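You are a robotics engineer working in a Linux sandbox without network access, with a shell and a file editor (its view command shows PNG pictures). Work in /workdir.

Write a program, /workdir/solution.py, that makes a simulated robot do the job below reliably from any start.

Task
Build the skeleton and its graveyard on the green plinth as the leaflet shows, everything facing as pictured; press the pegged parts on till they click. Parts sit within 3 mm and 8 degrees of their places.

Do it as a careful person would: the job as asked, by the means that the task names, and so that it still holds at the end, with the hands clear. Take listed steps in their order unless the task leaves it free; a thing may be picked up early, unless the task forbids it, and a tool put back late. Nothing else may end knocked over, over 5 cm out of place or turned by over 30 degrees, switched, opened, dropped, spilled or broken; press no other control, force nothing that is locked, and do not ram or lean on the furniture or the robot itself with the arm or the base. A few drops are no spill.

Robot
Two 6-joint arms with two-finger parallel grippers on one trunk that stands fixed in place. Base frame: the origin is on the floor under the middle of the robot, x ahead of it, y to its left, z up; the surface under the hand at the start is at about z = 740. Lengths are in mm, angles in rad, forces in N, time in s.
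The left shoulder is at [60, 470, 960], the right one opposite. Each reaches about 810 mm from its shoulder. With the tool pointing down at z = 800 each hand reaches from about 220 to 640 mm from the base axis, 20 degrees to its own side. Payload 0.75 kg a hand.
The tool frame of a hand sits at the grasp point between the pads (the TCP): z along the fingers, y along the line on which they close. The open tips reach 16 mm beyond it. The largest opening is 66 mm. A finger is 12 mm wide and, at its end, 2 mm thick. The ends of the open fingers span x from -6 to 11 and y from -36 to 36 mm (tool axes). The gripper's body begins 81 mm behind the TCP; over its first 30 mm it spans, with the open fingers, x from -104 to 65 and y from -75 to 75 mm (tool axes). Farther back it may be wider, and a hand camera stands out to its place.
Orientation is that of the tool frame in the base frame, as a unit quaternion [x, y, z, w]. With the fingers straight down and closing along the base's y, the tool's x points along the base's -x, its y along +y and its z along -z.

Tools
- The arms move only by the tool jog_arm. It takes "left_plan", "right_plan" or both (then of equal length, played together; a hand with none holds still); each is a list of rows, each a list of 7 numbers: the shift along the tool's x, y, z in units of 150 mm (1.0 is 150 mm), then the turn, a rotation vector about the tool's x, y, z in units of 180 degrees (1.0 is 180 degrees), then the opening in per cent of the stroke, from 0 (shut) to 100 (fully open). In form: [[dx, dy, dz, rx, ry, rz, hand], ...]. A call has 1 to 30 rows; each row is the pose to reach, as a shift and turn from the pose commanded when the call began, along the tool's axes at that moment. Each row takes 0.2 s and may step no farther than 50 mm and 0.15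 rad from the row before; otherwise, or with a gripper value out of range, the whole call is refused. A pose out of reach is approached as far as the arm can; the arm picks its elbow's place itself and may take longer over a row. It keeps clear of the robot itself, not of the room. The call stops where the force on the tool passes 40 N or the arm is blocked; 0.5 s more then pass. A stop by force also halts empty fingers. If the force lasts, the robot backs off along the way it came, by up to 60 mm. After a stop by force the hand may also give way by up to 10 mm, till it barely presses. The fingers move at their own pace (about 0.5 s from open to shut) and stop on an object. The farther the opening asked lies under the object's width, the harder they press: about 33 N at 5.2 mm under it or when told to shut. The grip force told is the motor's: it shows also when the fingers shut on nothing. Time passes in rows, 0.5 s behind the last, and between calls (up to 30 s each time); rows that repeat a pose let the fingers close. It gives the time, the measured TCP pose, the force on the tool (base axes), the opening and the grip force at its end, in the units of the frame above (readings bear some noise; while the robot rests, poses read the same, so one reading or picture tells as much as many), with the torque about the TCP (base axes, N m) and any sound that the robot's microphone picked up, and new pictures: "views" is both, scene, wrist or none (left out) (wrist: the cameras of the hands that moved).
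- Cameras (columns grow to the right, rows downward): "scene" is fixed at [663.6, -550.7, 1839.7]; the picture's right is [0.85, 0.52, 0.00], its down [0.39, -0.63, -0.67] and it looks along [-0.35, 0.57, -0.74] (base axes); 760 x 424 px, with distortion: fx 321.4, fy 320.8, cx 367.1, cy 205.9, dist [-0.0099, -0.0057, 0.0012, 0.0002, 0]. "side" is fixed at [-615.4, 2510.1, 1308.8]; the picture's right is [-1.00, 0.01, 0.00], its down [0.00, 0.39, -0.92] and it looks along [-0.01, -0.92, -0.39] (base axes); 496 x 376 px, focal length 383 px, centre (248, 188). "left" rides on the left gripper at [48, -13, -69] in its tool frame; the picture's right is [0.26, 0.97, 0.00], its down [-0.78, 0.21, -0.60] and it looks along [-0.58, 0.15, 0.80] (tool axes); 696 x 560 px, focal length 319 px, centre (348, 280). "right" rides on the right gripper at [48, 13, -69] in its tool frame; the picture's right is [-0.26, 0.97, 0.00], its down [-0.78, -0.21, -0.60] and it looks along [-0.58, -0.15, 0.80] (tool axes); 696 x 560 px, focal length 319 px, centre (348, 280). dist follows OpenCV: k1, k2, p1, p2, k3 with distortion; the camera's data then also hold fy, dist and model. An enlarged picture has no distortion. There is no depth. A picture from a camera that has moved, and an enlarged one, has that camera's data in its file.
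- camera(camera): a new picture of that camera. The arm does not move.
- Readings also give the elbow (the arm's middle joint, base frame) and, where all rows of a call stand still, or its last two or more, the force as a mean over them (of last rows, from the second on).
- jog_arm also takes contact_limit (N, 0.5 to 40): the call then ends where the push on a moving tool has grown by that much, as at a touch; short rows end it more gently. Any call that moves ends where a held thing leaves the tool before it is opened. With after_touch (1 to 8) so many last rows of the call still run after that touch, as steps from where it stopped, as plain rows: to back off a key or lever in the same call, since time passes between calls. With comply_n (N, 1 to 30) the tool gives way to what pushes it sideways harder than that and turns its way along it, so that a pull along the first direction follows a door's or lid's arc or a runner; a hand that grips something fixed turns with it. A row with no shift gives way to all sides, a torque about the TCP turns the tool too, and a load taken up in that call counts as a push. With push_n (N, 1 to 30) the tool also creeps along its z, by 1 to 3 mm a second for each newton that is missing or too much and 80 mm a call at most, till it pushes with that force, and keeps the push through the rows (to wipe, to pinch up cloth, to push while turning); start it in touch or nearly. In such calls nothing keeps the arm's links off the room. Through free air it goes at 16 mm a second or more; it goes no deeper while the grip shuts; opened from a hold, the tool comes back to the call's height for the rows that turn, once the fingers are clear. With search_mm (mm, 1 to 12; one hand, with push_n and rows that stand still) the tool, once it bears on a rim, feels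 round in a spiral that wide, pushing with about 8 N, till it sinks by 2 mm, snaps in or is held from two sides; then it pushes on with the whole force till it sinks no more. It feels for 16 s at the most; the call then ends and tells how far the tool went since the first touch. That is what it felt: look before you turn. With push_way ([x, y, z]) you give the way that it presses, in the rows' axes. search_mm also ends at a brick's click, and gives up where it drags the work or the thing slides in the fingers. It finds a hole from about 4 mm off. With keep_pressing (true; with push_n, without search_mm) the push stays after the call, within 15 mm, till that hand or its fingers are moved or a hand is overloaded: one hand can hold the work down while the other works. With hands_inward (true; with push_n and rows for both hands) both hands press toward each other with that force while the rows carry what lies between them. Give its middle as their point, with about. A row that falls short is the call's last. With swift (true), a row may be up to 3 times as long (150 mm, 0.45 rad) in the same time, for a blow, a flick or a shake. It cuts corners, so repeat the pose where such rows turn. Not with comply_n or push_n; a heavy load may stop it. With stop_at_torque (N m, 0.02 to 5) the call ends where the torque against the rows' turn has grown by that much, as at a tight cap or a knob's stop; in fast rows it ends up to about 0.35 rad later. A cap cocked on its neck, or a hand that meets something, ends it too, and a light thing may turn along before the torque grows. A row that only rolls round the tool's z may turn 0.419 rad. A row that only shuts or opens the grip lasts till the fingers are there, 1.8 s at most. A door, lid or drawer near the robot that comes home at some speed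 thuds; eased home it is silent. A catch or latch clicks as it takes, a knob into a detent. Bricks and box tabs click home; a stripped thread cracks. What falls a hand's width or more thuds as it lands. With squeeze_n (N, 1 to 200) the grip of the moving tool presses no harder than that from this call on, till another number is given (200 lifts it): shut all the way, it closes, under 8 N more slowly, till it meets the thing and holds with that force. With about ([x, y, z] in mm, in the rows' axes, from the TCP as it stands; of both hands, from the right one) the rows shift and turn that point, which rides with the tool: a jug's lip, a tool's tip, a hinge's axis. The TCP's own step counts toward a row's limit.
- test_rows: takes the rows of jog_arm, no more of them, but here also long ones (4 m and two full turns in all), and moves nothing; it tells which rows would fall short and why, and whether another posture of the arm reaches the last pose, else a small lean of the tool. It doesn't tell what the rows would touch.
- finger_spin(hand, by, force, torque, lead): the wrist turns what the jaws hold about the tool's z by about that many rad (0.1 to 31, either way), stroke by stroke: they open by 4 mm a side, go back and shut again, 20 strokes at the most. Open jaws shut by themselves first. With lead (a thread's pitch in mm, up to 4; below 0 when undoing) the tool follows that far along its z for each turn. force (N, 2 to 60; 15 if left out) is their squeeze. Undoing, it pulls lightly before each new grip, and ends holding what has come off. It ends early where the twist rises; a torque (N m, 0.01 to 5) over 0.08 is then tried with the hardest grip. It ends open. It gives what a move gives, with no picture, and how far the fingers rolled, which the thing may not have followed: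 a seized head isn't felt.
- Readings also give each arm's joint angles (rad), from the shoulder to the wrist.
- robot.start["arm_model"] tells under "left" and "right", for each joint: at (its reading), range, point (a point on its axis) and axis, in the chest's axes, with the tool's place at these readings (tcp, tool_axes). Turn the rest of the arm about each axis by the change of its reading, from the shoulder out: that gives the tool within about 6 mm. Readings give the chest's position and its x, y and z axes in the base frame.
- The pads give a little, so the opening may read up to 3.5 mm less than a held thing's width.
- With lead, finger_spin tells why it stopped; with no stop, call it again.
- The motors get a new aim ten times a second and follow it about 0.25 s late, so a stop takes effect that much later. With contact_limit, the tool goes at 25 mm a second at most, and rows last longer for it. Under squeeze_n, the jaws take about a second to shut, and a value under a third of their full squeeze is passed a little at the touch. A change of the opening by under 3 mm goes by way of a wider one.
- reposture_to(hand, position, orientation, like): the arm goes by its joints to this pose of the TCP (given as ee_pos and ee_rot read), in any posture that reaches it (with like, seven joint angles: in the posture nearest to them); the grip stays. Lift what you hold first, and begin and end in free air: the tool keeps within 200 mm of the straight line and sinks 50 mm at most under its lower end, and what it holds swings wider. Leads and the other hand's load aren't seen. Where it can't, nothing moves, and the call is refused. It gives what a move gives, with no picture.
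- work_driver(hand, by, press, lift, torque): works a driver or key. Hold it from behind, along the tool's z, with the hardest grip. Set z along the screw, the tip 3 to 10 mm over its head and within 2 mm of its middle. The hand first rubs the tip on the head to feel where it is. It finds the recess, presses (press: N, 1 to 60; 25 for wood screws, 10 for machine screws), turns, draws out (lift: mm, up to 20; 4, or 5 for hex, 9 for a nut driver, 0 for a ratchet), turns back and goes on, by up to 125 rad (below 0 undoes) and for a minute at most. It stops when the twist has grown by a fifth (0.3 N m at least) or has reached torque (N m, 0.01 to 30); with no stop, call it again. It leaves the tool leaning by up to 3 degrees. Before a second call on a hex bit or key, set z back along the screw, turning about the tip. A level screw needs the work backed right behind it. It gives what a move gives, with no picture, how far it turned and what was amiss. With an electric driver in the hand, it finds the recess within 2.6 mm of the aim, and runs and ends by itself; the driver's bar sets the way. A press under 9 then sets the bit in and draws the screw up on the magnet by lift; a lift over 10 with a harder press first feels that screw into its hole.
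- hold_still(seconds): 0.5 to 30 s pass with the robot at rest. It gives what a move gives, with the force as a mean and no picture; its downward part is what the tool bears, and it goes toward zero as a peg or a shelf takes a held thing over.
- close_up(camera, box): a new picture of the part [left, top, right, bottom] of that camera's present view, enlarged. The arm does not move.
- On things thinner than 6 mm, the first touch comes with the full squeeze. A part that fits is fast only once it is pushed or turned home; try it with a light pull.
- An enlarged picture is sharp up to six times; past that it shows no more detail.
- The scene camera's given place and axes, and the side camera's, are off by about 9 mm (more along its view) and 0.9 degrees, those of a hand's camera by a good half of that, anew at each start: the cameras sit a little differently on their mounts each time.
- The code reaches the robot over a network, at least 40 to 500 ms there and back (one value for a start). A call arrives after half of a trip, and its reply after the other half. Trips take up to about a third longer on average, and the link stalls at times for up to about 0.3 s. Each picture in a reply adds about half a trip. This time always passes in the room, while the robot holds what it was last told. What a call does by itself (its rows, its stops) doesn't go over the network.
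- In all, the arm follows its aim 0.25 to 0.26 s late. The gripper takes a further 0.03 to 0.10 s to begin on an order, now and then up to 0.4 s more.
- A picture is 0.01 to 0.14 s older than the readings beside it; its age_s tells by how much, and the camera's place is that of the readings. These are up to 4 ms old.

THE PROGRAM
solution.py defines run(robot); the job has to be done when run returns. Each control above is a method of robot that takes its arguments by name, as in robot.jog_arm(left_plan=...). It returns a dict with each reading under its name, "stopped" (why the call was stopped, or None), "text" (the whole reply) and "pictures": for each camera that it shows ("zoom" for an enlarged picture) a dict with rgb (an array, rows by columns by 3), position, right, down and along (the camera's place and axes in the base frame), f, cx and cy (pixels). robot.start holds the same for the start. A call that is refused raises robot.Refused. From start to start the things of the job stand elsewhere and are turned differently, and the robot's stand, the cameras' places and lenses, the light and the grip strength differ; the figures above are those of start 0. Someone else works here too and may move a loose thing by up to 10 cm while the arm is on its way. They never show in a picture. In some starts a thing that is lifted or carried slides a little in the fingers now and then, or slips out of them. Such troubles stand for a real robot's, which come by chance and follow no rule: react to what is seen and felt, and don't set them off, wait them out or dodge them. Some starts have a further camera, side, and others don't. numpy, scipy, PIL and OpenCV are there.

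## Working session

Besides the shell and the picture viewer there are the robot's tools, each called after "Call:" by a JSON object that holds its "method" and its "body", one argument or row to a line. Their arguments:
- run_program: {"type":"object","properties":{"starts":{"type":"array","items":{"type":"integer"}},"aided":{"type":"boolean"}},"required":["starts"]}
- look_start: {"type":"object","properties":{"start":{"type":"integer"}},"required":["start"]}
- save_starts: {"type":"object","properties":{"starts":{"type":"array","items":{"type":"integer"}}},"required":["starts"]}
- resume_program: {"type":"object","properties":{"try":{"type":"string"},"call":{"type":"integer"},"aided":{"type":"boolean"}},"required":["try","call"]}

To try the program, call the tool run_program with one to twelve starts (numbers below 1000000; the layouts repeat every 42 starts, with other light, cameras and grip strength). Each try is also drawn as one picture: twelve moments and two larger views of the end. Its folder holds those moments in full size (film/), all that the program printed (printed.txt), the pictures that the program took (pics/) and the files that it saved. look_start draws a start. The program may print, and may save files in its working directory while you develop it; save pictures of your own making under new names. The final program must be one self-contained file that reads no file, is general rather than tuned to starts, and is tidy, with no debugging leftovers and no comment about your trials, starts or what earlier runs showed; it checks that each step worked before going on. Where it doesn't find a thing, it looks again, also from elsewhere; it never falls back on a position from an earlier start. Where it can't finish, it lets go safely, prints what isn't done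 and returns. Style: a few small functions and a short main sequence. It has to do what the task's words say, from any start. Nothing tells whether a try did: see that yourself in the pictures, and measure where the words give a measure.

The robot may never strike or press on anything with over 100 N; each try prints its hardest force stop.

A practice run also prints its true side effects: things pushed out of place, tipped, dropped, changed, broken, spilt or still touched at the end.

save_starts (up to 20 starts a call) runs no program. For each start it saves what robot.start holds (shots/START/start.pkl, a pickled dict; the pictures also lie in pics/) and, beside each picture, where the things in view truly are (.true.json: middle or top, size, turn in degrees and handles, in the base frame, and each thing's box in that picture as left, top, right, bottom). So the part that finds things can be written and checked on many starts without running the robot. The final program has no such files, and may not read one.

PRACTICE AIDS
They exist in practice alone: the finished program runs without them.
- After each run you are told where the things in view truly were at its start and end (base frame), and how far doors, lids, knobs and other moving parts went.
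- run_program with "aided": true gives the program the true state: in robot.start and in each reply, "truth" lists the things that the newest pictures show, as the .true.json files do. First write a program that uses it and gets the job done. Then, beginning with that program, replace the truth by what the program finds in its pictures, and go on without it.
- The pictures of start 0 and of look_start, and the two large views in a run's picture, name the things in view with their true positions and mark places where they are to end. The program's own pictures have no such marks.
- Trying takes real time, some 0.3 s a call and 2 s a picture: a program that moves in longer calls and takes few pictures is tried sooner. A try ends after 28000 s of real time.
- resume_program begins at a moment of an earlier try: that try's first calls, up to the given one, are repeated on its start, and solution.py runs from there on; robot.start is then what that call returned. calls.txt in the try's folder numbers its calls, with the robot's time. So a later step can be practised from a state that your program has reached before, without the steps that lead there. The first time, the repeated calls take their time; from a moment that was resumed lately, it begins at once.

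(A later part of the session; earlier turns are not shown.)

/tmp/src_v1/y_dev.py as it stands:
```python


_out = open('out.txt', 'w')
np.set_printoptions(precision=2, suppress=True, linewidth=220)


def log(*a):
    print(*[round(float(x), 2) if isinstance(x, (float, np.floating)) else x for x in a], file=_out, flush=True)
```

```bash
cd /workdir; cat src/d_arm.py
```

```text
# ---------------------------------------------------------------- the arms

UPPER_ARM, FOREARM, HAND = 305.9, 300.0, 199.7
SHOULDER = {'left': np.array([60, 470, 960.0]), 'right': np.array([60, -470, 960.0])}
FLANGE = pose(X * HAND, Y * np.pi / 2)
STIFFNESS = np.array([43, 265, 227, 10.4, 37.1, 10.4]) * 1000  # N mm / rad
DEAD_BAND = rad([0.29, 0.78, 0.5, 0.15, 0.12, 0.35])
SAG = rad([0, -1.15, -0.58, 0, 0.1, 0])
LEAST_MOVE = np.array([0.6, 1.2, 1.5, 2, 1, 3]) / 1000
OPEN = 66.0
PAD = np.array([3, 0, 9.0])


def joint_frames(side, q):
    steps = zip((SHOULDER[side], 0 * X, UPPER_ARM * X, FOREARM * X, 0 * X, 0 * X), (Z, Y, Y, X, Y, X), q)
    T, frames = np.eye(4), []
    for shift, axis, angle in steps:
        T = T @ pose(shift, axis * angle)
        frames.append((T[:3, 3], T[:3, :3] @ axis))
    return frames, T @ FLANGE


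def forward(side, q):
    return joint_frames(side, q)[1]


def joints(side, T):
    """The joint angles for a tool pose, elbow up; beyond reach, those of the stretched arm."""
    d = T[:3, 3] - HAND * T[:3, 2] - SHOULDER[side]
    span, waist, rise = norm(d), np.arctan2(d[1], d[0]), np.arctan2(d[2], norm(d[:2]))
    up = rise + np.arccos(min(1, (span ** 2 + UPPER_ARM ** 2 - FOREARM ** 2) / (2 * span * UPPER_ARM)))
    fore = rise - np.arccos(min(1, (span ** 2 - UPPER_ARM ** 2 + FOREARM ** 2) / (2 * span * FOREARM)))
    M = (pose(turn=Y * fore) @ pose(turn=-Z * waist) @ T @ inv(FLANGE))[:3, :3]
    return np.array([waist, -up, up - fore, np.arctan2(M[1, 0], -M[2, 0]), np.arccos(np.clip(M[0, 0], -1, 1)),
                     np.arctan2(M[0, 1], M[0, 2])])


def stride(side, a, b, shift, turn):
    """How many steps of that size the tool needs between two postures."""
    poses = [forward(side, a + (b - a) * s) for s in np.linspace(0, 1, 2 if abs(b - a).max() < 0.2 else 9)]
    steps = np.array([twist(inv(P) @ Q) for P, Q in zip(poses, poses[1:])])
    return len(steps) * max(norm(steps[:, :3], axis=1).max() / shift, norm(steps[:, 3:], axis=1).max() / turn)


def eased(steps):
    """Shares of a way of so many steps that start and end gently."""
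    share = np.cumsum([0.5] + [1.0] * int(np.ceil(steps - 1)) + [0.5, 0.25, 0.1])
    return share / share[-1]


class Filter:
    """A Kalman filter whose state starts at zero."""

    def __init__(self, spread):
        self.x, self.P = np.zeros(len(spread)), np.diag(np.square(spread))

    def update(self, miss, noise, gate=40):
        """Corrects the state so that miss(state) gets small; refuses what does not fit the rest."""
        x = self.x
        for _ in range(3):
            r = miss(x)
            H = np.array([(miss(x + 1e-5 * e) - r) / 1e-5 for e in np.eye(len(x))]).T
            r = r + H @ (self.x - x)
            S = H @ self.P @ H.T + noise
            gain = self.P @ H.T @ inv(S)
            x = self.x - gain @ r
        self.surprise = r @ inv(S) @ r
        if self.surprise < gate:
            self.x, self.P = x, self.P - gain @ S @ gain.T
        return self.surprise < gate


class Calibration(Filter):
    """The joints' errors, the cameras' mounts, and the place of the plinth that serves as a gauge."""

    def __init__(self):
        arm = np.r_[rad([2, 2, 2, 3, 3, 3]), rad([1, 0.5, 0.5, 0.7, 0.7, 0.3]), rad([0.7, 0.5]), [4] * 3, [0.008] * 3]
        super().__init__(np.r_[arm, arm, 0, 0, 0])
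        self.first = {'left': 0, 'right': 20}

    def errors(self, side, q, x=None):
        """True joint angles less those read: offsets, errors of scale, and sag."""
        e = (self.x if x is None else x)[self.first[side]:]
        middle = np.array([-0.8 * np.sign(SHOULDER[side][1]), -0.9, 1.2, 0, 1.3, 0])
        reach = np.cos(q[1]) + np.cos(q[1] + q[2]) - 1.5
        return e[:6] + e[6:12] * (q - middle) + np.r_[0, e[12:14] * reach, 0, 0, 0]

    def mount(self, side, x=None):
        e = (self.x if x is None else x)[self.first[side] + 14:]
        return pose(e[:3], e[3:6])

    def camera(self, side, q, nominal, x=None):
        return forward(side, q + self.errors(side, q, x)) @ self.mount(side, x) @ nominal

    def plinth(self, x=None):
        e = (self.x if x is None else x)[40:]
        return flat(e[0], e[1], TABLE, e[2])

    def plinth_moved(self, T, spread=(40, 40, 0.2)):
        self.x[40:], self.P[40:], self.P[:, 40:] = (T[0, 3], T[1, 3], heading(T)), 0, 0
        self.P[40:, 40:] = np.diag(np.square(spread))


def finger_solids(width):
    blade = np.array([[x, y, z] for z, xs, ys in ((16, (-2.0, 7.9), (0, 1.1)), (-38, (-22.7, 17.8), (5.85, 27.6)))
                      for x in xs for y in ys])
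    root = np.r_[blade[4:], [[-29, 8, -58], [-29, 31, -58]], ring(11, 7, (20, -54))[:, [0, 2, 1]],
                 ring(11, 31, (20, -54))[:, [0, 2, 1]]]
    return [(V + Y * width / 2) * [1, s, 1] for V in (blade, root) for s in (1, -1)]


BODY = [box(169, 156, -160, -81, (-19.5, 0)), box(46, 70, -81, -52, (52, 0)), box(70, 70, -235, -160)]
BODY_POINTS = np.r_[Shape(BODY, step=25).points, grid(72, 24) + [-19.5, 0, -81], [[52, 0, -52]]]
FINGER_POINTS = Shape(finger_solids(0)[::2], step=5).points


def hand_points(width):
    """Points all over the fingers and the body of the hand, in the tool's frame."""
    finger = FINGER_POINTS + Y * width / 2
    return np.r_[finger, finger * [1, -1, 1], BODY_POINTS]


def hand(T, width):
    return Thing(Shape(finger_solids(width) + BODY, step=50), T)


def limb(side, T):
    """Points on the hand and along the arm."""
    frames = joint_frames(side, joints(side, T))[0]
    bones = np.concatenate([np.linspace(frames[k][0], frames[k + 1][0], 8) for k in (1, 2)])
    return np.r_[apply(T, hand_points(OPEN)[::3]), (bones[:, None] + np.r_[np.eye(3), -np.eye(3)] * 45).reshape(-1, 3)]


def slack(side, T):
    """How far the nearest joint stays from its limit at this tool pose."""
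    q = joints(side, T)
    return min(q[2] - 0.35, q[1] + 1.95, 2 * (-0.15 - q[1]), 1.6 - abs(q[3]), q[4] - 0.25, 2.2 - q[4], 3.05 - abs(q[5]))


class Arm:
    def __init__(self, robot, side, calibration):
        self.robot, self.side, self.calibration = robot, side, calibration
        self.read(robot.start)
        self.command, self.bias, self.band, self.unsure = self.q + SAG, SAG, DEAD_BAND, True
        self.opening, self.load, self.clicked = OPEN, np.zeros((0, 3)), False
        self.nominal = inv(forward(side, self.q)) @ camera_pose(robot.start['pictures'][side])
        self.blank = View(robot.start['pictures'][side], None)

    def read(self, reply):
        T = pose(reply[self.side + '_ee_pos'])
        T[:3, :3] = Rotation.from_quat(reply[self.side + '_ee_rot']).as_matrix()
        self.reply, self.q = reply, joints(self.side, T)
        self.width, self.force = reply[self.side + '_width'], np.array(reply[self.side + '_contact_force'])

    @property
    def tool(self):
        """Where the tool truly is."""
        return self.truly(self.q)

    @property
    def points(self):
        """The hand and what it holds, in the tool's frame."""
        return np.r_[hand_points(self.opening if self.opening else self.width), self.load]

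    def truly(self, q):
        return forward(self.side, q + self.calibration.errors(self.side, q))

    def aim(self, T):
        """The joint readings at which the tool truly is at T."""
        q = joints(self.side, T)
        return q - self.calibration.errors(self.side, q - self.calibration.errors(self.side, q))

    def rows(self, commands):
        back, steps = inv(forward(self.side, self.command)), [np.zeros(6)]
        for q in commands:
            step = twist(back @ forward(self.side, q))
            if norm(step[3:] - steps[-1][3:]) > np.pi:
                step[3:] -= 2 * np.pi * unit(step[3:])
            steps.append(step)
        return {self.side + '_plan': [[*(step / np.repeat([150, np.pi], 3)).tolist(), 100 * self.opening / OPEN]
                                      for step in steps[1:]]}

    def allows(self, path):
        """Whether the robot would let the arm go through these joint readings."""
        some = np.linspace(0, len(path) - 1, min(len(path), 30)).round().astype(int)
        text = self.robot.test_rows(**self.rows([path[i] + SAG for i in some]))['text']
        if 'would fall short' in text: log('   refused', text.split('(')[1][:70])  # DEV
        return 'would fall short' not in text

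    def reaches(self, T):
        """Whether the robot would let the tool come down to T, and a little nearer to itself."""
        route = self.route(self.tool, T, [])
        return bool(route) and self.allows(sum(route, []) + [self.aim(pose(-5 * X) @ T)])

    def play(self, commands, **options):
        """Plays joint commands as rows."""
        commands = [a + (b - a) * s for a, b in zip([self.command] + commands, commands)
                    for s in np.linspace(0, 1, max(1, int(np.ceil(stride(self.side, a, b, 47, 0.14)))) + 1)[1:]]
        for k in range(0, len(commands), 30):
            self.read(self.robot.jog_arm(**self.rows(commands[k:k + 30]), **options))
            self.command = commands[k:k + 30][-1]
            self.clicked |= 'snap' in self.reply['text']
            if 'heard' in self.reply['text']: log('    ', said(self.reply).split(']', 1)[-1])  # DEV
            if self.reply['stopped'] or 'out of reach' in self.reply['text']:
                log('STOP', self.reply['stopped'], self.q, self.force, said(self.reply))
                self.command, self.bias, self.unsure = self.q + (0 if self.reply['stopped'] else SAG), SAG, True
                raise Trouble(self.reply['stopped'] or 'the arm could not get there')

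    def settle(self):
        """After a stop the commanded pose is not known; this sets it anew, in free air."""
        T = forward(self.side, self.q + SAG)
        self.read(self.robot.reposture_to(hand=self.side, position=T[:3, 3].tolist(),
                                          orientation=Rotation.from_matrix(T[:3, :3]).as_quat().tolist()))
        self.command, self.bias, self.unsure = joints(self.side, T), SAG, False

    def follow(self, path, free=True):
        """Goes through joint readings, leading each moving joint by its friction; in free air it learns the sag."""
        steps = np.diff([self.q, *path], axis=0)
        moving, lead, commands = abs(steps).sum(0) > LEAST_MOVE, np.zeros(6), []
        for q, step in zip(path, steps):
            lead = np.where(moving & (abs(step) > 1e-4), np.sign(step), lead)
            commands.append(q + self.bias + lead * self.band)
        self.play(commands + commands[-1:] * 2 + [path[-1] + self.bias])
        if free:
            short = moving * (path[-1] - self.q)
            self.bias = (self.bias + 0.35 * short).clip(SAG - 0.025, SAG + 0.025)
            self.band = (self.band + 0.2 * short * lead).clip(0.7 * DEAD_BAND, 1.3 * DEAD_BAND)
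            if abs(path[-1] - self.q).max() > 0.05:
                log('HELD BACK', path[-1] - self.q, said(self.reply))
                raise Trouble('something held the arm back')

    def levers(self, point):
        """How a point in the hand moves with each joint."""
        return np.transpose([np.cross(axis, point - origin) for origin, axis in joint_frames(self.side, self.q)[0]])

    def nudge(self, point, shift, which, free=True):
        """Shifts a point in the hand a little by as few joints as will do, since each sticks and slips."""
        step = np.zeros(6)
        step[which] = np.linalg.solve(self.levers(point)[:len(which), which], shift[:len(which)])
        self.follow([self.q + step * s for s in eased(norm(shift) / 2.5)[:-1]] + [self.q + step], free)

    def ramp(self, command):
        self.play([self.command + (command - self.command) * s for s in (0.3, 0.55, 0.75, 0.9, 1, 1)])

    def push(self, point, force):
        """Leads the springy joints by as much as exerts that force at the point."""
        lead = force @ self.levers(point) / STIFFNESS
        self.ramp(self.q + self.bias + lead + self.band * np.tanh(2 * lead / self.band))

    def line(self, start, end, pace):
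        """Joint readings on the straight way between two tool poses."""
        turn = twist(inv(start) @ end)[3:]
        shift = end[:3, 3] - start[:3, 3]
        steps = eased(max(norm(shift) / pace, norm(turn) / min(0.1, pace / 100)))
        return [self.aim(pose(shift * s) @ start @ pose(turn=turn * s)) for s in steps]

    def move(self, T, within=None, pace=30.0, at=PAD, free=True):
        """Goes straight to T, and corrects till the point at (in the tool's frame) is within so many mm."""
        self.follow(self.line(self.tool, T, pace), free)
        for _ in range(4):
            if within and norm(apply(self.tool, at) - apply(T, at)) > within:
                self.follow([self.aim(T)])

    def above(self, T, floor):
        """T raised till the hand and its load are above the floor, and drawn in as far as the reach asks."""
        T = raised(T, max(0, floor - apply(T, self.points)[:, 2].min()))
        while joints(self.side, T)[2] < 0.4:
            T = pose(2 * unit((SHOULDER[self.side] - T[:3, 3] + HAND * T[:3, 2]) * [1, 1, 0])) @ T
        return T

    def route(self, start, end, things, lift=0):
        """Joint readings that go up, across clear of the things, and down again; None if there are none."""
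        for floor in TABLE + np.arange(95 + lift, 330, 20):
            up, over = self.above(start, floor), self.above(end, floor)
            a, b = self.aim(up), self.aim(over)
            across = [a + (b - a) * s for s in eased(stride(self.side, a, b, 40, 0.12))]
            swept = np.concatenate([apply(self.truly(q), self.points) for q in across])
            if swept[:, 2].min() > TABLE + 80 and gap(swept, things, 16) > 15:
                rise, sink = (self.line(P, Q, 25) if abs(P - Q).max() > 0.1 else [] for P, Q in ((start, up), (over, end)))
                return rise, across + sink

    def way(self, T, things):
        """A route to T that the robot allows, if there is one."""
        for lift in (0, 40, 80):
            route = self.route(self.tool, T, things, lift)
            if route and self.allows(sum(route, [])):
                return sum(route, [])

    def travel(self, T, things=()):
        if self.unsure:
            self.follow(self.line(self.tool, self.above(self.tool, TABLE + 120), 20), free=False)
            self.settle()
        path = self.way(T, things)
        if not path:
            raise Trouble('there is no free way for the arm')
        self.follow(path)

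    def grip(self, opening, **options):
        self.opening = opening
        self.play([self.command] * 3, **options)

    @property
    def sight(self):
        """The camera's present view, without a picture."""
        view = copy(self.blank)
        view.camera = self.calibration.camera(self.side, self.q, self.nominal)
        return view

    def look(self, box=None):
        if box is None:
            picture = self.robot.camera(camera=self.side)['pictures'][self.side]
        else:
            picture = self.robot.close_up(camera=self.side, box=[int(b) for b in box])['pictures']['zoom']
        return self.view(picture)

    def view(self, picture):
        q = joints(self.side, camera_pose(picture) @ inv(self.nominal))
        view = View(picture, self.calibration.camera(self.side, q, self.nominal))
        view.q = q
        view.cover(finger_solids(self.width), inv(self.calibration.mount(self.side) @ self.nominal))
        return view
```

```bash
cd /workdir; cat src/e_survey.py src/f_plan.py src/y_dev.py
```

```text
# ---------------------------------------------------------------- finding things

FREE = (15, 15, 15, 0.06, 0.06, 0.1)
TURNS = np.arange(0, 360, 6)


def measure_mount(arm, picture):
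    """Finds how the camera sits on the hand from the outline of the fingers."""
    blades = Shape(finger_solids(arm.width)[:2], step=1)
    blades.sharp[:] = False
    blades.sides[blades.points[:, 2] < -24] = 0
    view = View(picture, arm.nominal)
    fit = search(view, blades, [np.eye(4)], 10, (4, 4, 4, 0.008, 0.008, 0.008), axes=(X, Y, Z), keep=8, blur=7)[0]
    noise = inv(fit.information + np.eye(6) * 1e-6) + np.diag([0.1] * 3 + [0.001] * 3) ** 2 if fit.score > 0.6 else None
    log('mount', arm.side, fit.score, twist(fit.T))
    return noise is not None and arm.calibration.update(lambda x: twist(arm.calibration.mount(arm.side, x) @ fit.T), noise)


def green_patch(view):
    """The middle of the largest green patch on the table, and its area."""
    r, g, b = np.moveaxis(cv2.GaussianBlur(view.image, (0, 0), 1.5), 2, 0)
    count, labels = cv2.connectedComponents(np.uint8((g > 1.02 * r) & (g > 1.12 * b) & (g > 0.3) & (view.free > 0)))
    best = (0, None)
    for k in np.argsort(-np.bincount(labels.ravel())[1:])[:4] + 1:
        points = view.ground(np.argwhere(labels == k)[::5, ::-1], TABLE + 13)
        hull = cv2.convexHull(points[:, :2].astype('f'))
        (x, y), sides, _ = cv2.minAreaRect(hull)
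        if max(sides) < 260 and min(sides) > 70 and x < 680:
            best = max(best, (cv2.contourArea(hull), (x, y)), key=lambda item: item[0])
    return best


def learn_from_plinth(arm, view, fit):
    seen, cal = inv(view.camera) @ fit.T, arm.calibration
    lever = np.eye(6)
    lever[:3, 3:] = np.cross(np.eye(3), inv(seen)[:3, 3])
    noise = inv(fit.information + np.eye(6) * 1e-6) + lever @ np.diag([0.6] * 3 + [0.002] * 3) ** 2 @ lever.T
    ok = cal.update(lambda x: twist(inv(cal.camera(arm.side, view.q, arm.nominal, x) @ seen) @ cal.plinth(x)), noise)
    view.camera = cal.camera(arm.side, view.q, arm.nominal)
    fit.T = view.camera @ seen
    return ok


def tool_looking_at(arm, target, distance, way, roll, row=-0.45):
    """A tool pose whose camera sees the target above the fingers, along that way."""
    ray = unit(apply(arm.nominal, [0, row, 1]) - arm.nominal[:3, 3])
    swing = lambda a, b: pose(turn=unit(np.cross(a, b) + 1e-9) * np.arccos(np.clip(a @ b, -1, 1)))
    R = swing(-Z, way) @ pose(turn=Z * roll) @ DOWN @ swing(ray, Z)
    return pose(target - R[:3, :3] @ (ray * distance + arm.nominal[:3, 3])) @ R


def slanted(azimuth, slope):
    return np.array([np.cos(azimuth) * np.sin(slope), np.sin(azimuth) * np.sin(slope), -np.cos(slope)])


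def aloft(T, floor):
    """Whether all of the hand is above the floor, before the leaflet and off the robot's deck."""
    x, y, z = apply(T, hand_points(OPEN)).T
    return z.min() > floor and (x - 0.55 * (z - TABLE)).max() < 590 and T[0, 3] > 215 and x.min() > 120


def viewpoints(arm, target, distances, slopes, floor):
    """All tried tool poses within reach that look at the target and stay above the floor."""
    away = np.arctan2(*(target - SHOULDER[arm.side])[1::-1])
    poses = [tool_looking_at(arm, target, d, slanted(away + a, s), away + r) for d in distances for s in rad(slopes)
             for a in rad(np.arange(0, 360, 30)) for r in rad(np.arange(-120, 121, 40))]
    return [T for T in poses if slack(arm.side, T) > 0.15 and aloft(T, floor)]


def frame(view, points, margin=12.0):
    """A box of the picture that holds the points."""
    pixels, size = view.pixel(points), np.array(view.free.shape[::-1])
    half = min(1, max(1 / 6, ((np.ptp(pixels, axis=0) + 2 * margin) / size).max())) * size / 2
    middle = np.clip((pixels.min(0) + pixels.max(0)) / 2, half, size - half)
    return np.r_[middle - half, middle + half]


def close_look(arm, points, margin=12.0):
    return arm.look(frame(arm.sight, points, margin))


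def find_plinth(arm, around):
    """Looks for the plinth near a place, turned any way."""
    target = np.r_[around, TABLE + 13]
    poses = viewpoints(arm, target, (330, 400), (15, 30, 45), 900)
    arm.travel(min(poses, key=lambda T: norm(joints(arm.side, T) - arm.q) - T[2, 2] * -2))
    view = arm.look()
    around = green_patch(view)[1] or around
    fit = search(view, PLINTH, [flat(*around, TABLE, yaw) for yaw in rad(TURNS)], 45, FREE, keep=10, blur=5)[0]
    log('plinth', arm.side, around, fit.score, twist(fit.T))
    return view, fit


def calibrate(arm, count=6):
    """Learns the arm's errors from looking at the plinth in postures that differ as much as they can."""
    cal = arm.calibration
    poses = viewpoints(arm, cal.plinth()[:3, 3] + 20 * Z, (250, 330, 430), (10, 25, 40, 55), 870)
    postures, been = np.array([joints(arm.side, T) for T in poses]), [arm.q]
    for _ in range(count):
        gaps = norm((postures[:, None] - been) * [3, 2, 1.5, 1.5, 1.5, 0.5], axis=2).min(1)
        been.append(postures[gaps.argmax()])
        arm.travel(poses[gaps.argmax()])
        view = close_look(arm, apply(cal.plinth(), PLINTH.corners), 30)
        fit = search(view, PLINTH, [cal.plinth() @ pose(turn=Z * a) for a in rad([-4, 0, 4])], 30, FREE, keep=6, blur=7)[0]
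        before = twist(inv(cal.plinth()) @ fit.T)
        ok = fit.score > 0.6 and learn_from_plinth(arm, view, fit)
        log('calibrate', arm.side, fit.score, ok, cal.surprise, before[:3], np.degrees(before[3:]), 'reached', twist(inv(poses[gaps.argmax()]) @ arm.tool)[:3])


def overview(arm):
    """Pictures of the arm's half of the table."""
    s, views = np.sign(SHOULDER[arm.side][1]), []
    for x, y in ((290, 80), (490, 100), (490, 370), (290, 380)):
        target = np.array([x, y * s, TABLE])
        away = np.arctan2(*(target - SHOULDER[arm.side])[1::-1])
        poses = (tool_looking_at(arm, target, 400, slanted(away, slope), 0, -0.5) for slope in rad([0, 10, 20, 30]))
        arm.travel(next(T for T in poses if slack(arm.side, T) > 0.15))
        views.append(arm.look())
    return views


# ---------------------------------------------------------------- what goes where, and how to hold it

FORWARD = -np.pi / 2
STEPS = [  # the part, what it goes on, and its seat there
    ('fence', 'plinth', flat(-66, -52, 13)), ('fence', 'plinth', flat(66, -52, 13)), ('cross', 'plinth', flat(66, 42, 13)),
    ('gravestone', 'plinth', flat(-66, 42, 13)), ('candle', 'plinth', flat(66, -6, 13)), ('pumpkin', 'plinth', flat(-66, -6, 13)),
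    ('raven', 'gravestone', flat(0, 0, 52)), ('pelvis', 'plinth', flat(0, 26, 53)), ('leg', 'plinth', flat(-15, 5, 53, FORWARD)),
    ('leg', 'plinth', flat(15, 5, 53, FORWARD)), ('backbone', 'pelvis', flat(0, 0, 17)), ('ribcage', 'backbone', flat(0, 0, 29)),
    ('arm', 'ribcage', flat(-34, 0, 41.8, FORWARD)), ('arm', 'ribcage', flat(34, 0, 41.8, FORWARD)),
    ('skull', 'ribcage', flat(0, 0, 44)), ('hat', 'skull', flat(0, 0, 59))]
ALIKE = dict(fence=2, cross=2, candle=12, pelvis=2, backbone=4, ribcage=2, hat=12)  # turns that look the same
ENTRY = dict(fence=9, cross=9, gravestone=9, candle=9.5, pumpkin=7, raven=6, pelvis=8, leg=8, backbone=7, ribcage=7, arm=8,
             skull=7, hat=7)  # how far a part slides into its seat
LOOSE = ('fence', 'cross', 'gravestone', 'candle', 'leg', 'arm')  # these do not click
ACROSS, ALONG, ROUND = (0, 180), (90, 270), range(0, 360, 15)
GRIPS = dict(  # the pinched point, the ways to close (0: along y), the width there, and a cost
    plinth=[((0, 19, 40), ACROSS, 46, 0)],
    fence=[((0, 0, 24), ACROSS, 6, 0)],
    cross=[((0, 0, 45), ACROSS, 8, 0)],
    gravestone=[((0, 0, 38), ACROSS, 8, 0)],
    candle=[((0, 0, 24), ROUND, 12, 0)],
    pumpkin=[((0, 0, 14), range(0, 360, 45), 33, 0)],
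    raven=[((-1, 0, 17), ACROSS, 15, 0)],
    pelvis=[((0, 0, 13), ACROSS, 18, 0), ((0, 0, 17), ALONG, 52, 2)],
    leg=[((1, 0, 10.3), ACROSS, 8, 0)],
    arm=[((1, 0, 10.3), ACROSS, 8, 0)],
    backbone=[((0, 0, 22), ROUND, 20, 0)],
    ribcage=[((0, 0, 29), ACROSS, 33, 0), ((0, 0, 52), ACROSS + ALONG, 8, 4)],
    skull=[((0, 0, 42), ALONG, 39, 0), ((0, 0, 42), ACROSS, 49, 1)],
    hat=[((0, 0, 18), ROUND, 26, 0)])
SHAPES['plinth'] = PLINTH
DECK = Thing(Shape([box(400, 1400, -100, 78)], step=500), flat(-32, 0, TABLE))


class Part(Thing):
    def __init__(self, name, T):
        super().__init__(SHAPES[name], T)
        self.name, self.base, self.seat = name, None, None

    @property
    def below(self):
        return [self.base, *self.base.below] if self.base else []


class Grasp:
    """A pose of the tool in a part's frame."""

    def __init__(self, point, azimuth, tilt, width, cost):
        self.T = flat(*point, rad(azimuth)) @ DOWN @ pose(turn=Y * rad(tilt)) @ pose(-PAD)
        self.width, self.opening, self.tilt, self.cost = width, min(OPEN, width + 13), tilt, cost + abs(tilt) / 8


def grasps(part):
    return [Grasp(point, azimuth, tilt, width, cost) for point, azimuths, width, cost in GRIPS[part.name]
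            for azimuth in azimuths for tilt in range(-45, 46, 5)]


def alike(part, T):
    count = ALIKE.get(part.name, 1)
    return [T @ pose(turn=Z * 2 * np.pi * k / count) for k in range(count)]


def strain(arm, T):
    """A cost that grows toward the limits of the arm's reach."""
    room = slack(arm.side, T)
    return np.inf if room < 0.07 else 12 * max(0, 0.3 - room)


class Table:
    """The things on the table, and the two arms that work there."""

    def __init__(self, arms):
        self.arms, self.things, self.back, self.mat = arms, [], 600.0, ((182, -398), (552, 202))

    def others(self, *parts):
        return [thing for thing in self.things if thing not in parts]

    def other_arm(self, arm):
        return self.arms[arm is self.arms[0]]

    def room(self, points, things):
        """How far the points stay from the things, the table and the leaflet."""
        x, _, z = points.T
        return min(z.min() - TABLE, self.back - (x - 0.55 * (z - TABLE)).max(), gap(points, things, 12))

    def crowding(self, arm, T, opening, things):
        """A cost that grows as the hand, on its way to T, comes near to anything."""
        points = hand_points(opening)
        fingers = np.concatenate([apply(T @ pose(-Z * back), points[:-len(BODY_POINTS)]) for back in (0, 20, 45)])
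        room = min(self.room(fingers, things), self.room(apply(T, BODY_POINTS), things) - 5,
                   gap(apply(forward(arm.side, arm.aim(T) + SAG), points), [DECK]) - 12)
        return np.inf if room < 1 else max(0, 7 - room) ** 2 / 8

    def plan(self, part, goals, limit=np.inf):
        """The cheapest arm, grasp and goal for taking the part to one of the goals (pose, cost); None if there is none."""
        things, queue = self.others(part), []
        for arm in self.arms:
            for grasp in grasps(part):
                cost = grasp.cost + strain(arm, part.T @ grasp.T)
                if cost < limit:
                    queue.append((cost, len(queue), 0, arm, grasp, None))
        heapify(queue)
        numbers, refused = count(len(queue)), 0
        while queue and refused < 25:
            cost, _, stage, arm, grasp, goal = heappop(queue)
            if stage == 0:
                cost += self.crowding(arm, part.T @ grasp.T, grasp.opening, things)
                later = [(cost + more + strain(arm, T @ grasp.T), T) for T, more in goals if cost + more < limit]
            elif stage == 1:
                later = [(cost + self.crowding(arm, goal @ grasp.T, min(OPEN, grasp.width + 8), things), goal)]
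            elif arm.reaches(part.T @ grasp.T) and arm.reaches(goal @ grasp.T):
                log('  plan', part.name, arm.side, 'cost', cost, 'tilt', grasp.tilt, 'w', grasp.width, 'goal', twist(goal)[[0, 1, 5]], joints(arm.side, part.T @ grasp.T), joints(arm.side, goal @ grasp.T))
                return arm, grasp, goal
            else:
                later, refused = [], refused + 1
            for cost, goal in later:
                if cost < limit:
                    heappush(queue, (cost, next(numbers), stage + 1, arm, grasp, goal))

    def spots(self, part, reserved=()):
        """Goals on free places of the mat, with a cost for being cramped, hard to reach or far away."""
        low, high = self.mat
        radius = norm(part.shape.corners[:, :2], axis=1).max()
        places = np.mgrid[low[0] + radius:high[0] - radius:12, low[1] + radius:high[1] - radius:12].reshape(2, -1).T
        room = np.min([thing.shape.distance(apply(inv(thing.T), np.c_[places, np.full(len(places), TABLE + z)]))
                       for thing in [*self.others(part), *reserved] for z in (8, 30)], axis=0) - radius
        reach = cdist(places, [shoulder[:2] for shoulder in SHOULDER.values()]).min(1)
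        cost = ((40 - room).clip(0) + (reach - 560).clip(0) + (275 - places[:, 0]).clip(0)) / 8 + norm(places - part.T[:2, 3], axis=1) / 100
        cost[room < 10], goals = np.inf, []
        while len(goals) < 100 and cost.min() < np.inf:
            best = places[cost.argmin()]
            goals += [(flat(*best, TABLE, yaw), cost.min()) for yaw in rad(np.arange(0, 360, 45))]
            cost[norm(places - best, axis=1) < 40] = np.inf
        return goals

    def park(self, arm):
        T = flat(330, 400 * np.sign(SHOULDER[arm.side][1]), 1030) @ DOWN
        if norm(arm.tool[:3, 3] - T[:3, 3]) > 50:
            arm.travel(T, self.things)


_out = open('out.txt', 'w')
np.set_printoptions(precision=1, suppress=True, linewidth=220)


def log(*a):
    print(*[round(float(x), 2) if isinstance(x, (float, np.floating)) else x for x in a], file=_out, flush=True)


def said(reply):
    return ' | '.join(l for l in reply['text'].split('\n') if l and not l.startswith(('left_', 'right_', 'chest', 'clock')))[:400]

D = np.array([1, 1, 1, 57.3, 57.3, 57.3])
```

```bash
cd /workdir; cat src/g_hands.py dev/common.py dev/m5.py dev/logw.py
```

```text
# ---------------------------------------------------------------- taking and setting down

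STANDING = (4, 4, 2, 0.015, 0.015, 0.08)


def locate(table, arm, part, radius):
    """Measures where the part is, near where it is thought to be."""
    view = close_look(arm, part.corners, 10 + 2 * radius)
    fit = search(view, part.shape, [part.T], radius, STANDING, table.others(part), keep=3, blur=5)[0]
    log('  locate', part.name, fit.score, twist(inv(part.T) @ fit.T) * [1, 1, 1, 57, 57, 57])
    if fit.score < 0.3:
        raise Trouble(f'the {part.name} is not where it was')
    part.T = fit.T


def pinched(H, grasp):
    """The part's pose H in the hand, once the pads have centred and squared it."""
    off = twist(pose(-PAD) @ H @ grasp.T @ pose(PAD)) * [1, 0, 1, 0, 1, 0]
    return nudged(pose(PAD), off) @ pose(-PAD) @ inv(grasp.T)


def take(table, arm, part, grasp):
    """Grips the part and lifts it a little; returns its pose in the hand."""
    table.park(table.other_arm(arm))
    arm.opening = grasp.opening
    arm.travel(part.T @ grasp.T @ pose(-Z * (110 if part.name == 'plinth' else 60)), table.things)
    locate(table, arm, part, 10)
    arm.move(part.T @ grasp.T @ pose(-Z * 22), 2)
    locate(table, arm, part, 4)
    arm.move(part.T @ grasp.T, 1, pace=10)
    H = pinched(inv(arm.tool) @ part.T, grasp)
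    arm.grip(0)
    log('  width', arm.width, grasp.width, twist(H @ grasp.T)[:3])
    if abs(arm.width - grasp.width + 1.5) > 3.5:
        raise Trouble(f'the fingers missed the {part.name}')
    arm.load = apply(H, part.shape.corners[::len(part.shape.corners) // 80 + 1])
    arm.move(raised(arm.tool, 8 if part.name == 'plinth' else 18), pace=4, free=False)
    return H


def let_go(arm, grasp):
    arm.grip(min(OPEN, grasp.width + 8))
    arm.load = arm.load[:0]
    arm.move(arm.tool @ pose(-Z * 45), pace=10, free=False)


def ferry(table, part, arm, grasp, goal):
    """Stands the part on the table at the goal."""
    H = take(table, arm, part, grasp)
    if part.name == 'plinth':
        arm.move(raised(goal, 8) @ inv(H), 1.5, pace=8)
    else:
        arm.travel(raised(goal, 12) @ inv(H), table.others(part))
        arm.move(raised(goal, 6) @ inv(H), 1.5)
    arm.move(raised(goal, -2.5) @ inv(H), pace=2, free=False)
    part.T = arm.tool @ H
    log('  set down', twist(inv(goal) @ part.T) * [1, 1, 1, 57, 57, 57])
    part.T = flat(*part.T[:2, 3], TABLE, heading(part.T))
    let_go(arm, grasp)


# ---------------------------------------------------------------- fitting a part to its seat

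def watching_pose(table, watcher, worker, hover, part, target):
    """A pose from which the free arm's camera sees the seat well, from another side than the working hand's."""
    joint, things = target[:3, 3] + Z * ENTRY[part.name], table.others(part)
    blocks = [*things, DECK, hand(hover, worker.width + 4)]
    marks = joint + grid(10, 10, (X, Y, Z))
    own = unit(joint - (hover @ worker.nominal)[:3, 3])
    busy = np.concatenate([limb(worker.side, raised(hover, h)) for h in (-20, 20)])
    ranked = []
    for distance, slope, azimuth in product((210, 270, 340, 420), rad([45, 60, 72]), rad(np.arange(0, 360, 15))):
        way = slanted(azimuth, slope)
        eye = joint - way * distance
        if norm(eye - SHOULDER[watcher.side]) < 720:
            hidden = np.any([t.shape.hides(apply(inv(t.T), marks), apply(inv(t.T), eye)) for t in blocks if t is not part.base], axis=0)
            ranked.append((distance / 200 + 4 * hidden.mean() + 3 * (own @ way) ** 2 - slope, distance, way, azimuth))
    for cost, distance, way, azimuth in sorted(ranked, key=lambda item: item[0]):
        poses = [tool_looking_at(watcher, joint, distance, way, azimuth + roll) for roll in rad(np.arange(0, 360, 30))]
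        for T in sorted(poses, key=lambda T: abs(joints(watcher.side, T)[[3, 5]]).sum()):
            if slack(watcher.side, T) > 0.12:
                points = apply(T, hand_points(OPEN))
                if (points[:, 2].min() > TABLE + 30 and table.room(points, things) > 11 and gap(points, things) > 25
                        and cdist(limb(watcher.side, T), busy).min() > 60 and watcher.way(T, blocks)):
                    log('  watch', cost, distance, way, joints(watcher.side, T))
                    return T


class Fitting:
    """A held part near its seat, as the cameras of both hands see it."""

    def __init__(self, table, arm, part, H, seat):
        self.table, self.arm, self.part, self.H, self.seat, self.entry = table, arm, part, H, seat, ENTRY[part.name]
        self.watcher = table.other_arm(arm)
        self.bases, self.stack = {arm: part.base.T, self.watcher: part.base.T}, joined(part.below, part.base.T)

    @property
    def offset(self):
        """The part's pose in the frame of its seat."""
        return inv(self.bases[self.arm] @ self.seat) @ self.arm.tool @ self.H

    def tool_at(self, height):
        return self.bases[self.arm] @ self.seat @ pose(Z * height) @ inv(self.H)

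    @property
    def point(self):
        return (self.arm.tool @ self.H)[:3, 3]

    @property
    def height(self):
        return self.offset[2, 3]

    def miss(self, height):
        """The shift, in the base's axes, that brings the part to that height over its seat."""
        return apply(self.bases[self.arm] @ self.seat, Z * height) - self.point

    def hover(self, height):
        if norm(twist(self.offset)[3:]) > rad(1.5) or norm(self.miss(height)) > 7:
            self.arm.move(self.tool_at(height + 1), pace=3)
        for _ in range(4):
            if not -1 < self.height - height < 1.5:
                self.arm.nudge(self.point, self.miss(height), [0, 1, 4])

    def aim(self):
        """Moves sideways till the shoulder alone would lower the part into the mouth of its seat."""
        for k in range(7):
            miss, fall = self.miss(self.entry - 0.5), self.arm.levers(self.point)[:, 1]
            miss -= fall * miss[2] / fall[2]
            if norm(miss) < 0.5 + 0.08 * k:
                break
            self.arm.nudge(self.point, 0.85 * miss, [0, 4])
        log('    aimed', k, self.offset[:3, 3], norm(miss))

    def dip(self):
        """Lowers the part by the shoulder, with a few newtons at most; tells whether it went in."""
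        arm, lever = self.arm, -self.arm.levers(self.point)[2, 1]
        for force in (0, 2, 3):
            command = arm.command.copy()
            command[1] = arm.q[1] + arm.bias[1] + arm.band[1] + max(force * lever / STIFFNESS[1], (self.height - self.entry + 2.5) / lever)
            arm.ramp(command)
            log('    dip', force, self.offset[:3, 3])
            if self.height < self.entry - 2.2:
                return True

    def enter(self):
        for _ in range(12):
            self.hover(self.entry + 2.5)
            self.aim()
            self.measure(3)
            self.aim()
            entered = self.dip()
            self.measure(3)
            if entered and self.height < self.entry - 1.8:
                return
        raise Trouble(f'the {self.part.name} would not go in')

    def press(self):
        """Pushes the part home: a pegged one till it clicks."""
        self.arm.nudge(self.point, self.miss(0), [0, 1, 4], free=False)
        for force in (2, 4, 6, 8, 11, 14, 17):
            if self.arm.clicked or (self.part.name in LOOSE and self.height < 0.8 and force > 2):
                break
            self.arm.push(self.point, -Z * force)
            log('    press', force, twist(self.offset) * D, self.arm.force, self.arm.width)
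        self.arm.push(self.point, -Z * 0)
        self.measure(3)

    def measure(self, radius):
        """Finds the seat and the held part in the pictures of both hands."""
        arm, part, base = self.arm, self.part, self.part.base
        loose = np.array([radius / 2] * 3 + [0.015, 0.015, 0.03])
        state = Filter(np.r_[loose, 2, 0.8, 2, 0.02, 0.06, 0.02, loose])

        def poses(x):
            own, far = nudged(self.bases[arm], x), nudged(self.bases[self.watcher], x[12:])
            held = arm.tool @ nudged(pose(PAD), x[6:]) @ pose(-PAD) @ self.H
            return own, held, far, far @ inv(own) @ held

        def find(view, j, shape, radius, things, floor):
            guess = poses(state.x)[j]
            fit = search(view, shape, [guess], radius, (3, 3, 3, 0.02, 0.02, 0.04), things, axes=view.camera[:3, :2].T, keep=3, blur=5)[0]
            good = fit.score > 0.35 and fit.length * norm(guess[:3, 3] - view.camera[:3, 3]) / view.f > 25
            good = good and state.update(lambda x: twist(inv(fit.T) @ poses(x)[j]), fit.noise(view, [floor] * 3 + [0.008] * 3))
            scores.append(f'{fit.score:.2f}' + ('' if good else '!'))  # DEV
            if shape is not self.stack: arm.robot.note('fit', j=j, name=part.name if j % 2 else base.name, T=fit.T, guess=guess)  # DEV
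            return good

        found = []
        scores = []  # DEV
        for j, eye in ((0, arm), (2, self.watcher)):
            seat, held = self.bases[eye] @ self.seat, poses(state.x)[j + 1]
            around = apply(seat, box(50, 50, -25, 0)) if j else apply(seat, box(70, 70, TABLE + 13 - seat[2, 3], 0))
            view = close_look(eye, np.r_[apply(held, part.shape.corners), around], 6)
            shift = self.bases[eye] @ inv(base.T)
            things = [Thing(t.shape, shift @ t.T) for t in self.table.others(part, *part.below)]
            things += [hand(held @ inv(self.H), arm.width + 3)] * (eye is not arm)
            found.append(find(view, j, self.stack, radius, things + [Thing(part.shape, held)], 1))
            found[-1] |= find(view, j, base.shape, 1.5, things + [Thing(part.shape, poses(state.x)[j + 1])], 0.2)
            found.append(find(view, j + 1, part.shape, 4, things + [Thing(self.stack, poses(state.x)[j])], 0.2))
        self.bases[arm], held, self.bases[self.watcher], _ = poses(state.x)
        self.H = inv(arm.tool) @ held
        log('  measure', twist(self.offset) * D, 'dH', state.x[6:12] * D, 'dB', state.x[:3], state.x[12:15], *scores)
        if sum(found) < 3:
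            raise Trouble(f'the {part.name} and its seat cannot be made out')

def begin(robot):
    cal = Calibration()
    L, R = (Arm(robot, side, cal) for side in ('left', 'right'))
    table = Table((L, R))
    for arm in (L, R):
        measure_mount(arm, robot.start['pictures'][arm.side])
    table.park(R)
    robot.note('survey')
    views = overview(L); table.park(L); views += overview(R)
    area, around = max((green_patch(v) for v in views), key=lambda i: i[0])
    view, fit = find_plinth(R, around)
    cal.plinth_moved(fit.T)
    log(learn_from_plinth(R, view, fit), cal.surprise)
    calibrate(R)
    table.park(R)
    view, fit = find_plinth(L, cal.plinth()[:2, 3])
    log(learn_from_plinth(L, view, fit), cal.surprise)
    calibrate(L)
    table.park(L)
    robot.note('cal', x=cal.x, P=cal.P)
    return table, cal

def things(reply):
    t = reply['truth']
    return t['things'] if isinstance(t, dict) else t

def true_pose(t):
    return flat(*t['centre'][:2], t['foot_top_z'][0], rad(t['yaw']))

NAMES = {'gravestone': 'gravestone', 'grave cross': 'cross', 'picket fence': 'fence', 'toy candle': 'candle', 'top hat': 'hat', 'leg bone': 'leg',
         'arm bone': 'arm', 'backbone': 'backbone', 'pelvis': 'pelvis', 'ribcage': 'ribcage', 'grinning skull': 'skull', 'raven': 'raven', 'grinning pumpkin': 'pumpkin'}
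ORIGIN = dict(gravestone=flat(0, 0, 9), cross=flat(0, 0, 9), fence=flat(0, 0, 9), candle=flat(0, 0, 9), leg=flat(-26.7, 0, 40), arm=flat(-24, 0, 36.5) @ pose(turn=Y * rad(4)), skull=flat(0, 2, 0))

def true_parts(robot, cal):
    th = list(things(robot.start))
    fix = pose((cal.plinth()[:3,3] - true_pose(th[0])[:3,3]) * [1, 1, 0])
    return [Part(NAMES[t['name']], fix @ true_pose(t) @ ORIGIN.get(NAMES[t['name']], np.eye(4))) for t in th if t['name'] in NAMES]

def checkpoint(robot, table, label):
    arms = [(a.command, a.bias, a.unsure, a.opening, a.nominal) for a in table.arms]
    th = [(getattr(t, 'name', 'tray' if t.shape is TRAY else 'rack'), t.T, table.things.index(t.base) if getattr(t, 'base', None) else None, getattr(t, 'seat', None)) for t in table.things]
    cal = table.arms[0].calibration
    robot.note('state', label=label, n=robot.n, state=(cal.x, cal.P, arms, th, table.back))
    log('CHECKPOINT', label, robot.n)

def restore(robot, state):
    cal = Calibration(); cal.x, cal.P, arms, th, back = state
    robot.start['pictures'] = {s: robot.camera(camera=s)['pictures'][s] for s in ('left', 'right')}
    table = Table(tuple(Arm(robot, side, cal) for side in ('left', 'right'))); table.back = back
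    for a, s in zip(table.arms, arms): a.command, a.bias, a.unsure, a.opening, a.nominal = s
    table.things = [Thing(TRAY if n == 'tray' else RACK, T) if n in ('tray', 'rack') else Part(n, T) for n, T, _, _ in th]
    for t, (_, _, b, seat) in zip(table.things, th):
        if b is not None: t.base, t.seat = table.things[b], seat
    robot.note('cal', x=cal.x, P=cal.P)
    return table, cal

D = np.array([1, 1, 1, 57.3, 57.3, 57.3])
def fit_in(table, part, arm, grasp, goal):
    seat, entry = inv(part.base.T) @ goal, ENTRY[part.name]
    H = take(table, arm, part, grasp)
    f = Fitting(table, arm, part, H, seat)
    hover = f.tool_at(entry + 12)
    arm.travel(hover, table.others(part))
    f.watcher.opening = OPEN
    f.watcher.travel(watching_pose(table, f.watcher, arm, hover, part, goal), table.others(part) + [DECK, hand(hover, arm.width + 4)])
    f.measure(12)
    arm.clicked = False
    f.enter()
    f.press()
    let_go(arm, grasp)
    part.T, part.seat = goal, seat
    for eye in (arm, f.watcher):
        arm.robot.note('placed', name=part.name, T=f.bases[eye] @ seat)
        close_look(eye, apply(f.bases[eye] @ seat, part.shape.corners), 20)
    table.park(f.watcher)

def run(robot):
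    robot = Logged(robot)
    robot.n = globals().get('N0', 0)
    if 'STATE' in globals():
        table, cal = restore(robot, STATE)
    else:
        table, cal = begin(robot)
        parts = true_parts(robot, cal) + [Part('hat', flat(207.5, -290, 740))]
        get = lambda n: next(p for p in parts if p.name == n)
        stone = get('gravestone').T[:2, 3]
        table.things = [Part('plinth', cal.plinth())] + parts + [Thing(TRAY, flat(*(stone + [-50, -38]), TABLE)), Thing(RACK, flat(*(stone + [13, 372]), TABLE))]
        checkpoint(robot, table, 'seen')
    get = lambda n: next(p for p in table.things if getattr(p, 'name', 0) == n)
    for name, x, y in (('ribcage', 290, 160), ('skull', 380, 165)):
        if abs(get(name).T[1, 3] - y) > 30:
            ferry(table, get(name), *table.plan(get(name), [(flat(x, y, TABLE, a), 0) for a in rad(np.arange(0, 360, 30))]))
    plinth = get('plinth')
    if plinth.T[0, 3] > 350:
        ferry(table, plinth, *table.plan(plinth, [(flat(310, -20, TABLE, FORWARD), 0)]))
    done = sum(1 for p in table.things if getattr(p, 'seat', None) is not None)
    for name, base, seat in STEPS[done:]:
        checkpoint(robot, table, name)
        for arm in table.arms: table.park(arm)
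        part = next(p for p in table.things if getattr(p, 'name', 0) == name and p.seat is None)
        part.base = get(base)
        log(name.upper())
        for attempt in range(3):
            plan = table.plan(part, [(T, 0) for T in alike(part, part.base.T @ seat)], 99 if name in ('leg', 'arm') or attempt else 5)
            arm, grasp, goal = plan or table.plan(part, table.spots(part))
            try:
                if not plan: ferry(table, part, arm, grasp, goal); continue
                fit_in(table, part, arm, grasp, goal); break
            except Trouble as e:
                log('TROUBLE', e)
                if not arm.opening: return
                arm.move(arm.tool @ pose(-Z * 40), free=False)
    for arm in table.arms: table.park(arm)
    r = robot.camera(camera='scene')
    if 'truth' in r:
        for t in things(r): log(t)
import pickle as _pk, cv2 as _cv2, time as _time
class Logged:
    """Development wrapper: records every call and reply."""
    def __init__(s,robot):
        s._r=robot; s.start=robot.start; s.Refused=robot.Refused; s._f=open('log.pkl','wb'); s.n=0; s._put('start',{},robot.start)
    def _put(s,name,kw,r):
        q=dict(r); q['pictures']={c:{**p,'rgb':_cv2.imencode('.jpg',p['rgb'],[_cv2.IMWRITE_JPEG_QUALITY,97,_cv2.IMWRITE_JPEG_SAMPLING_FACTOR,_cv2.IMWRITE_JPEG_SAMPLING_FACTOR_444])[1]} for c,p in r.get('pictures',{}).items()}
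        _pk.dump((name,kw,q),s._f); s._f.flush()
    def note(s,what,**kw):
        _pk.dump(('note',dict(what=what,**kw),{}),s._f); s._f.flush()
    def __getattr__(s,name):
        def call(**kw):
            r=getattr(s._r,name)(**kw); s.n+=1; s._put(name,kw,r); return r
        return call
```

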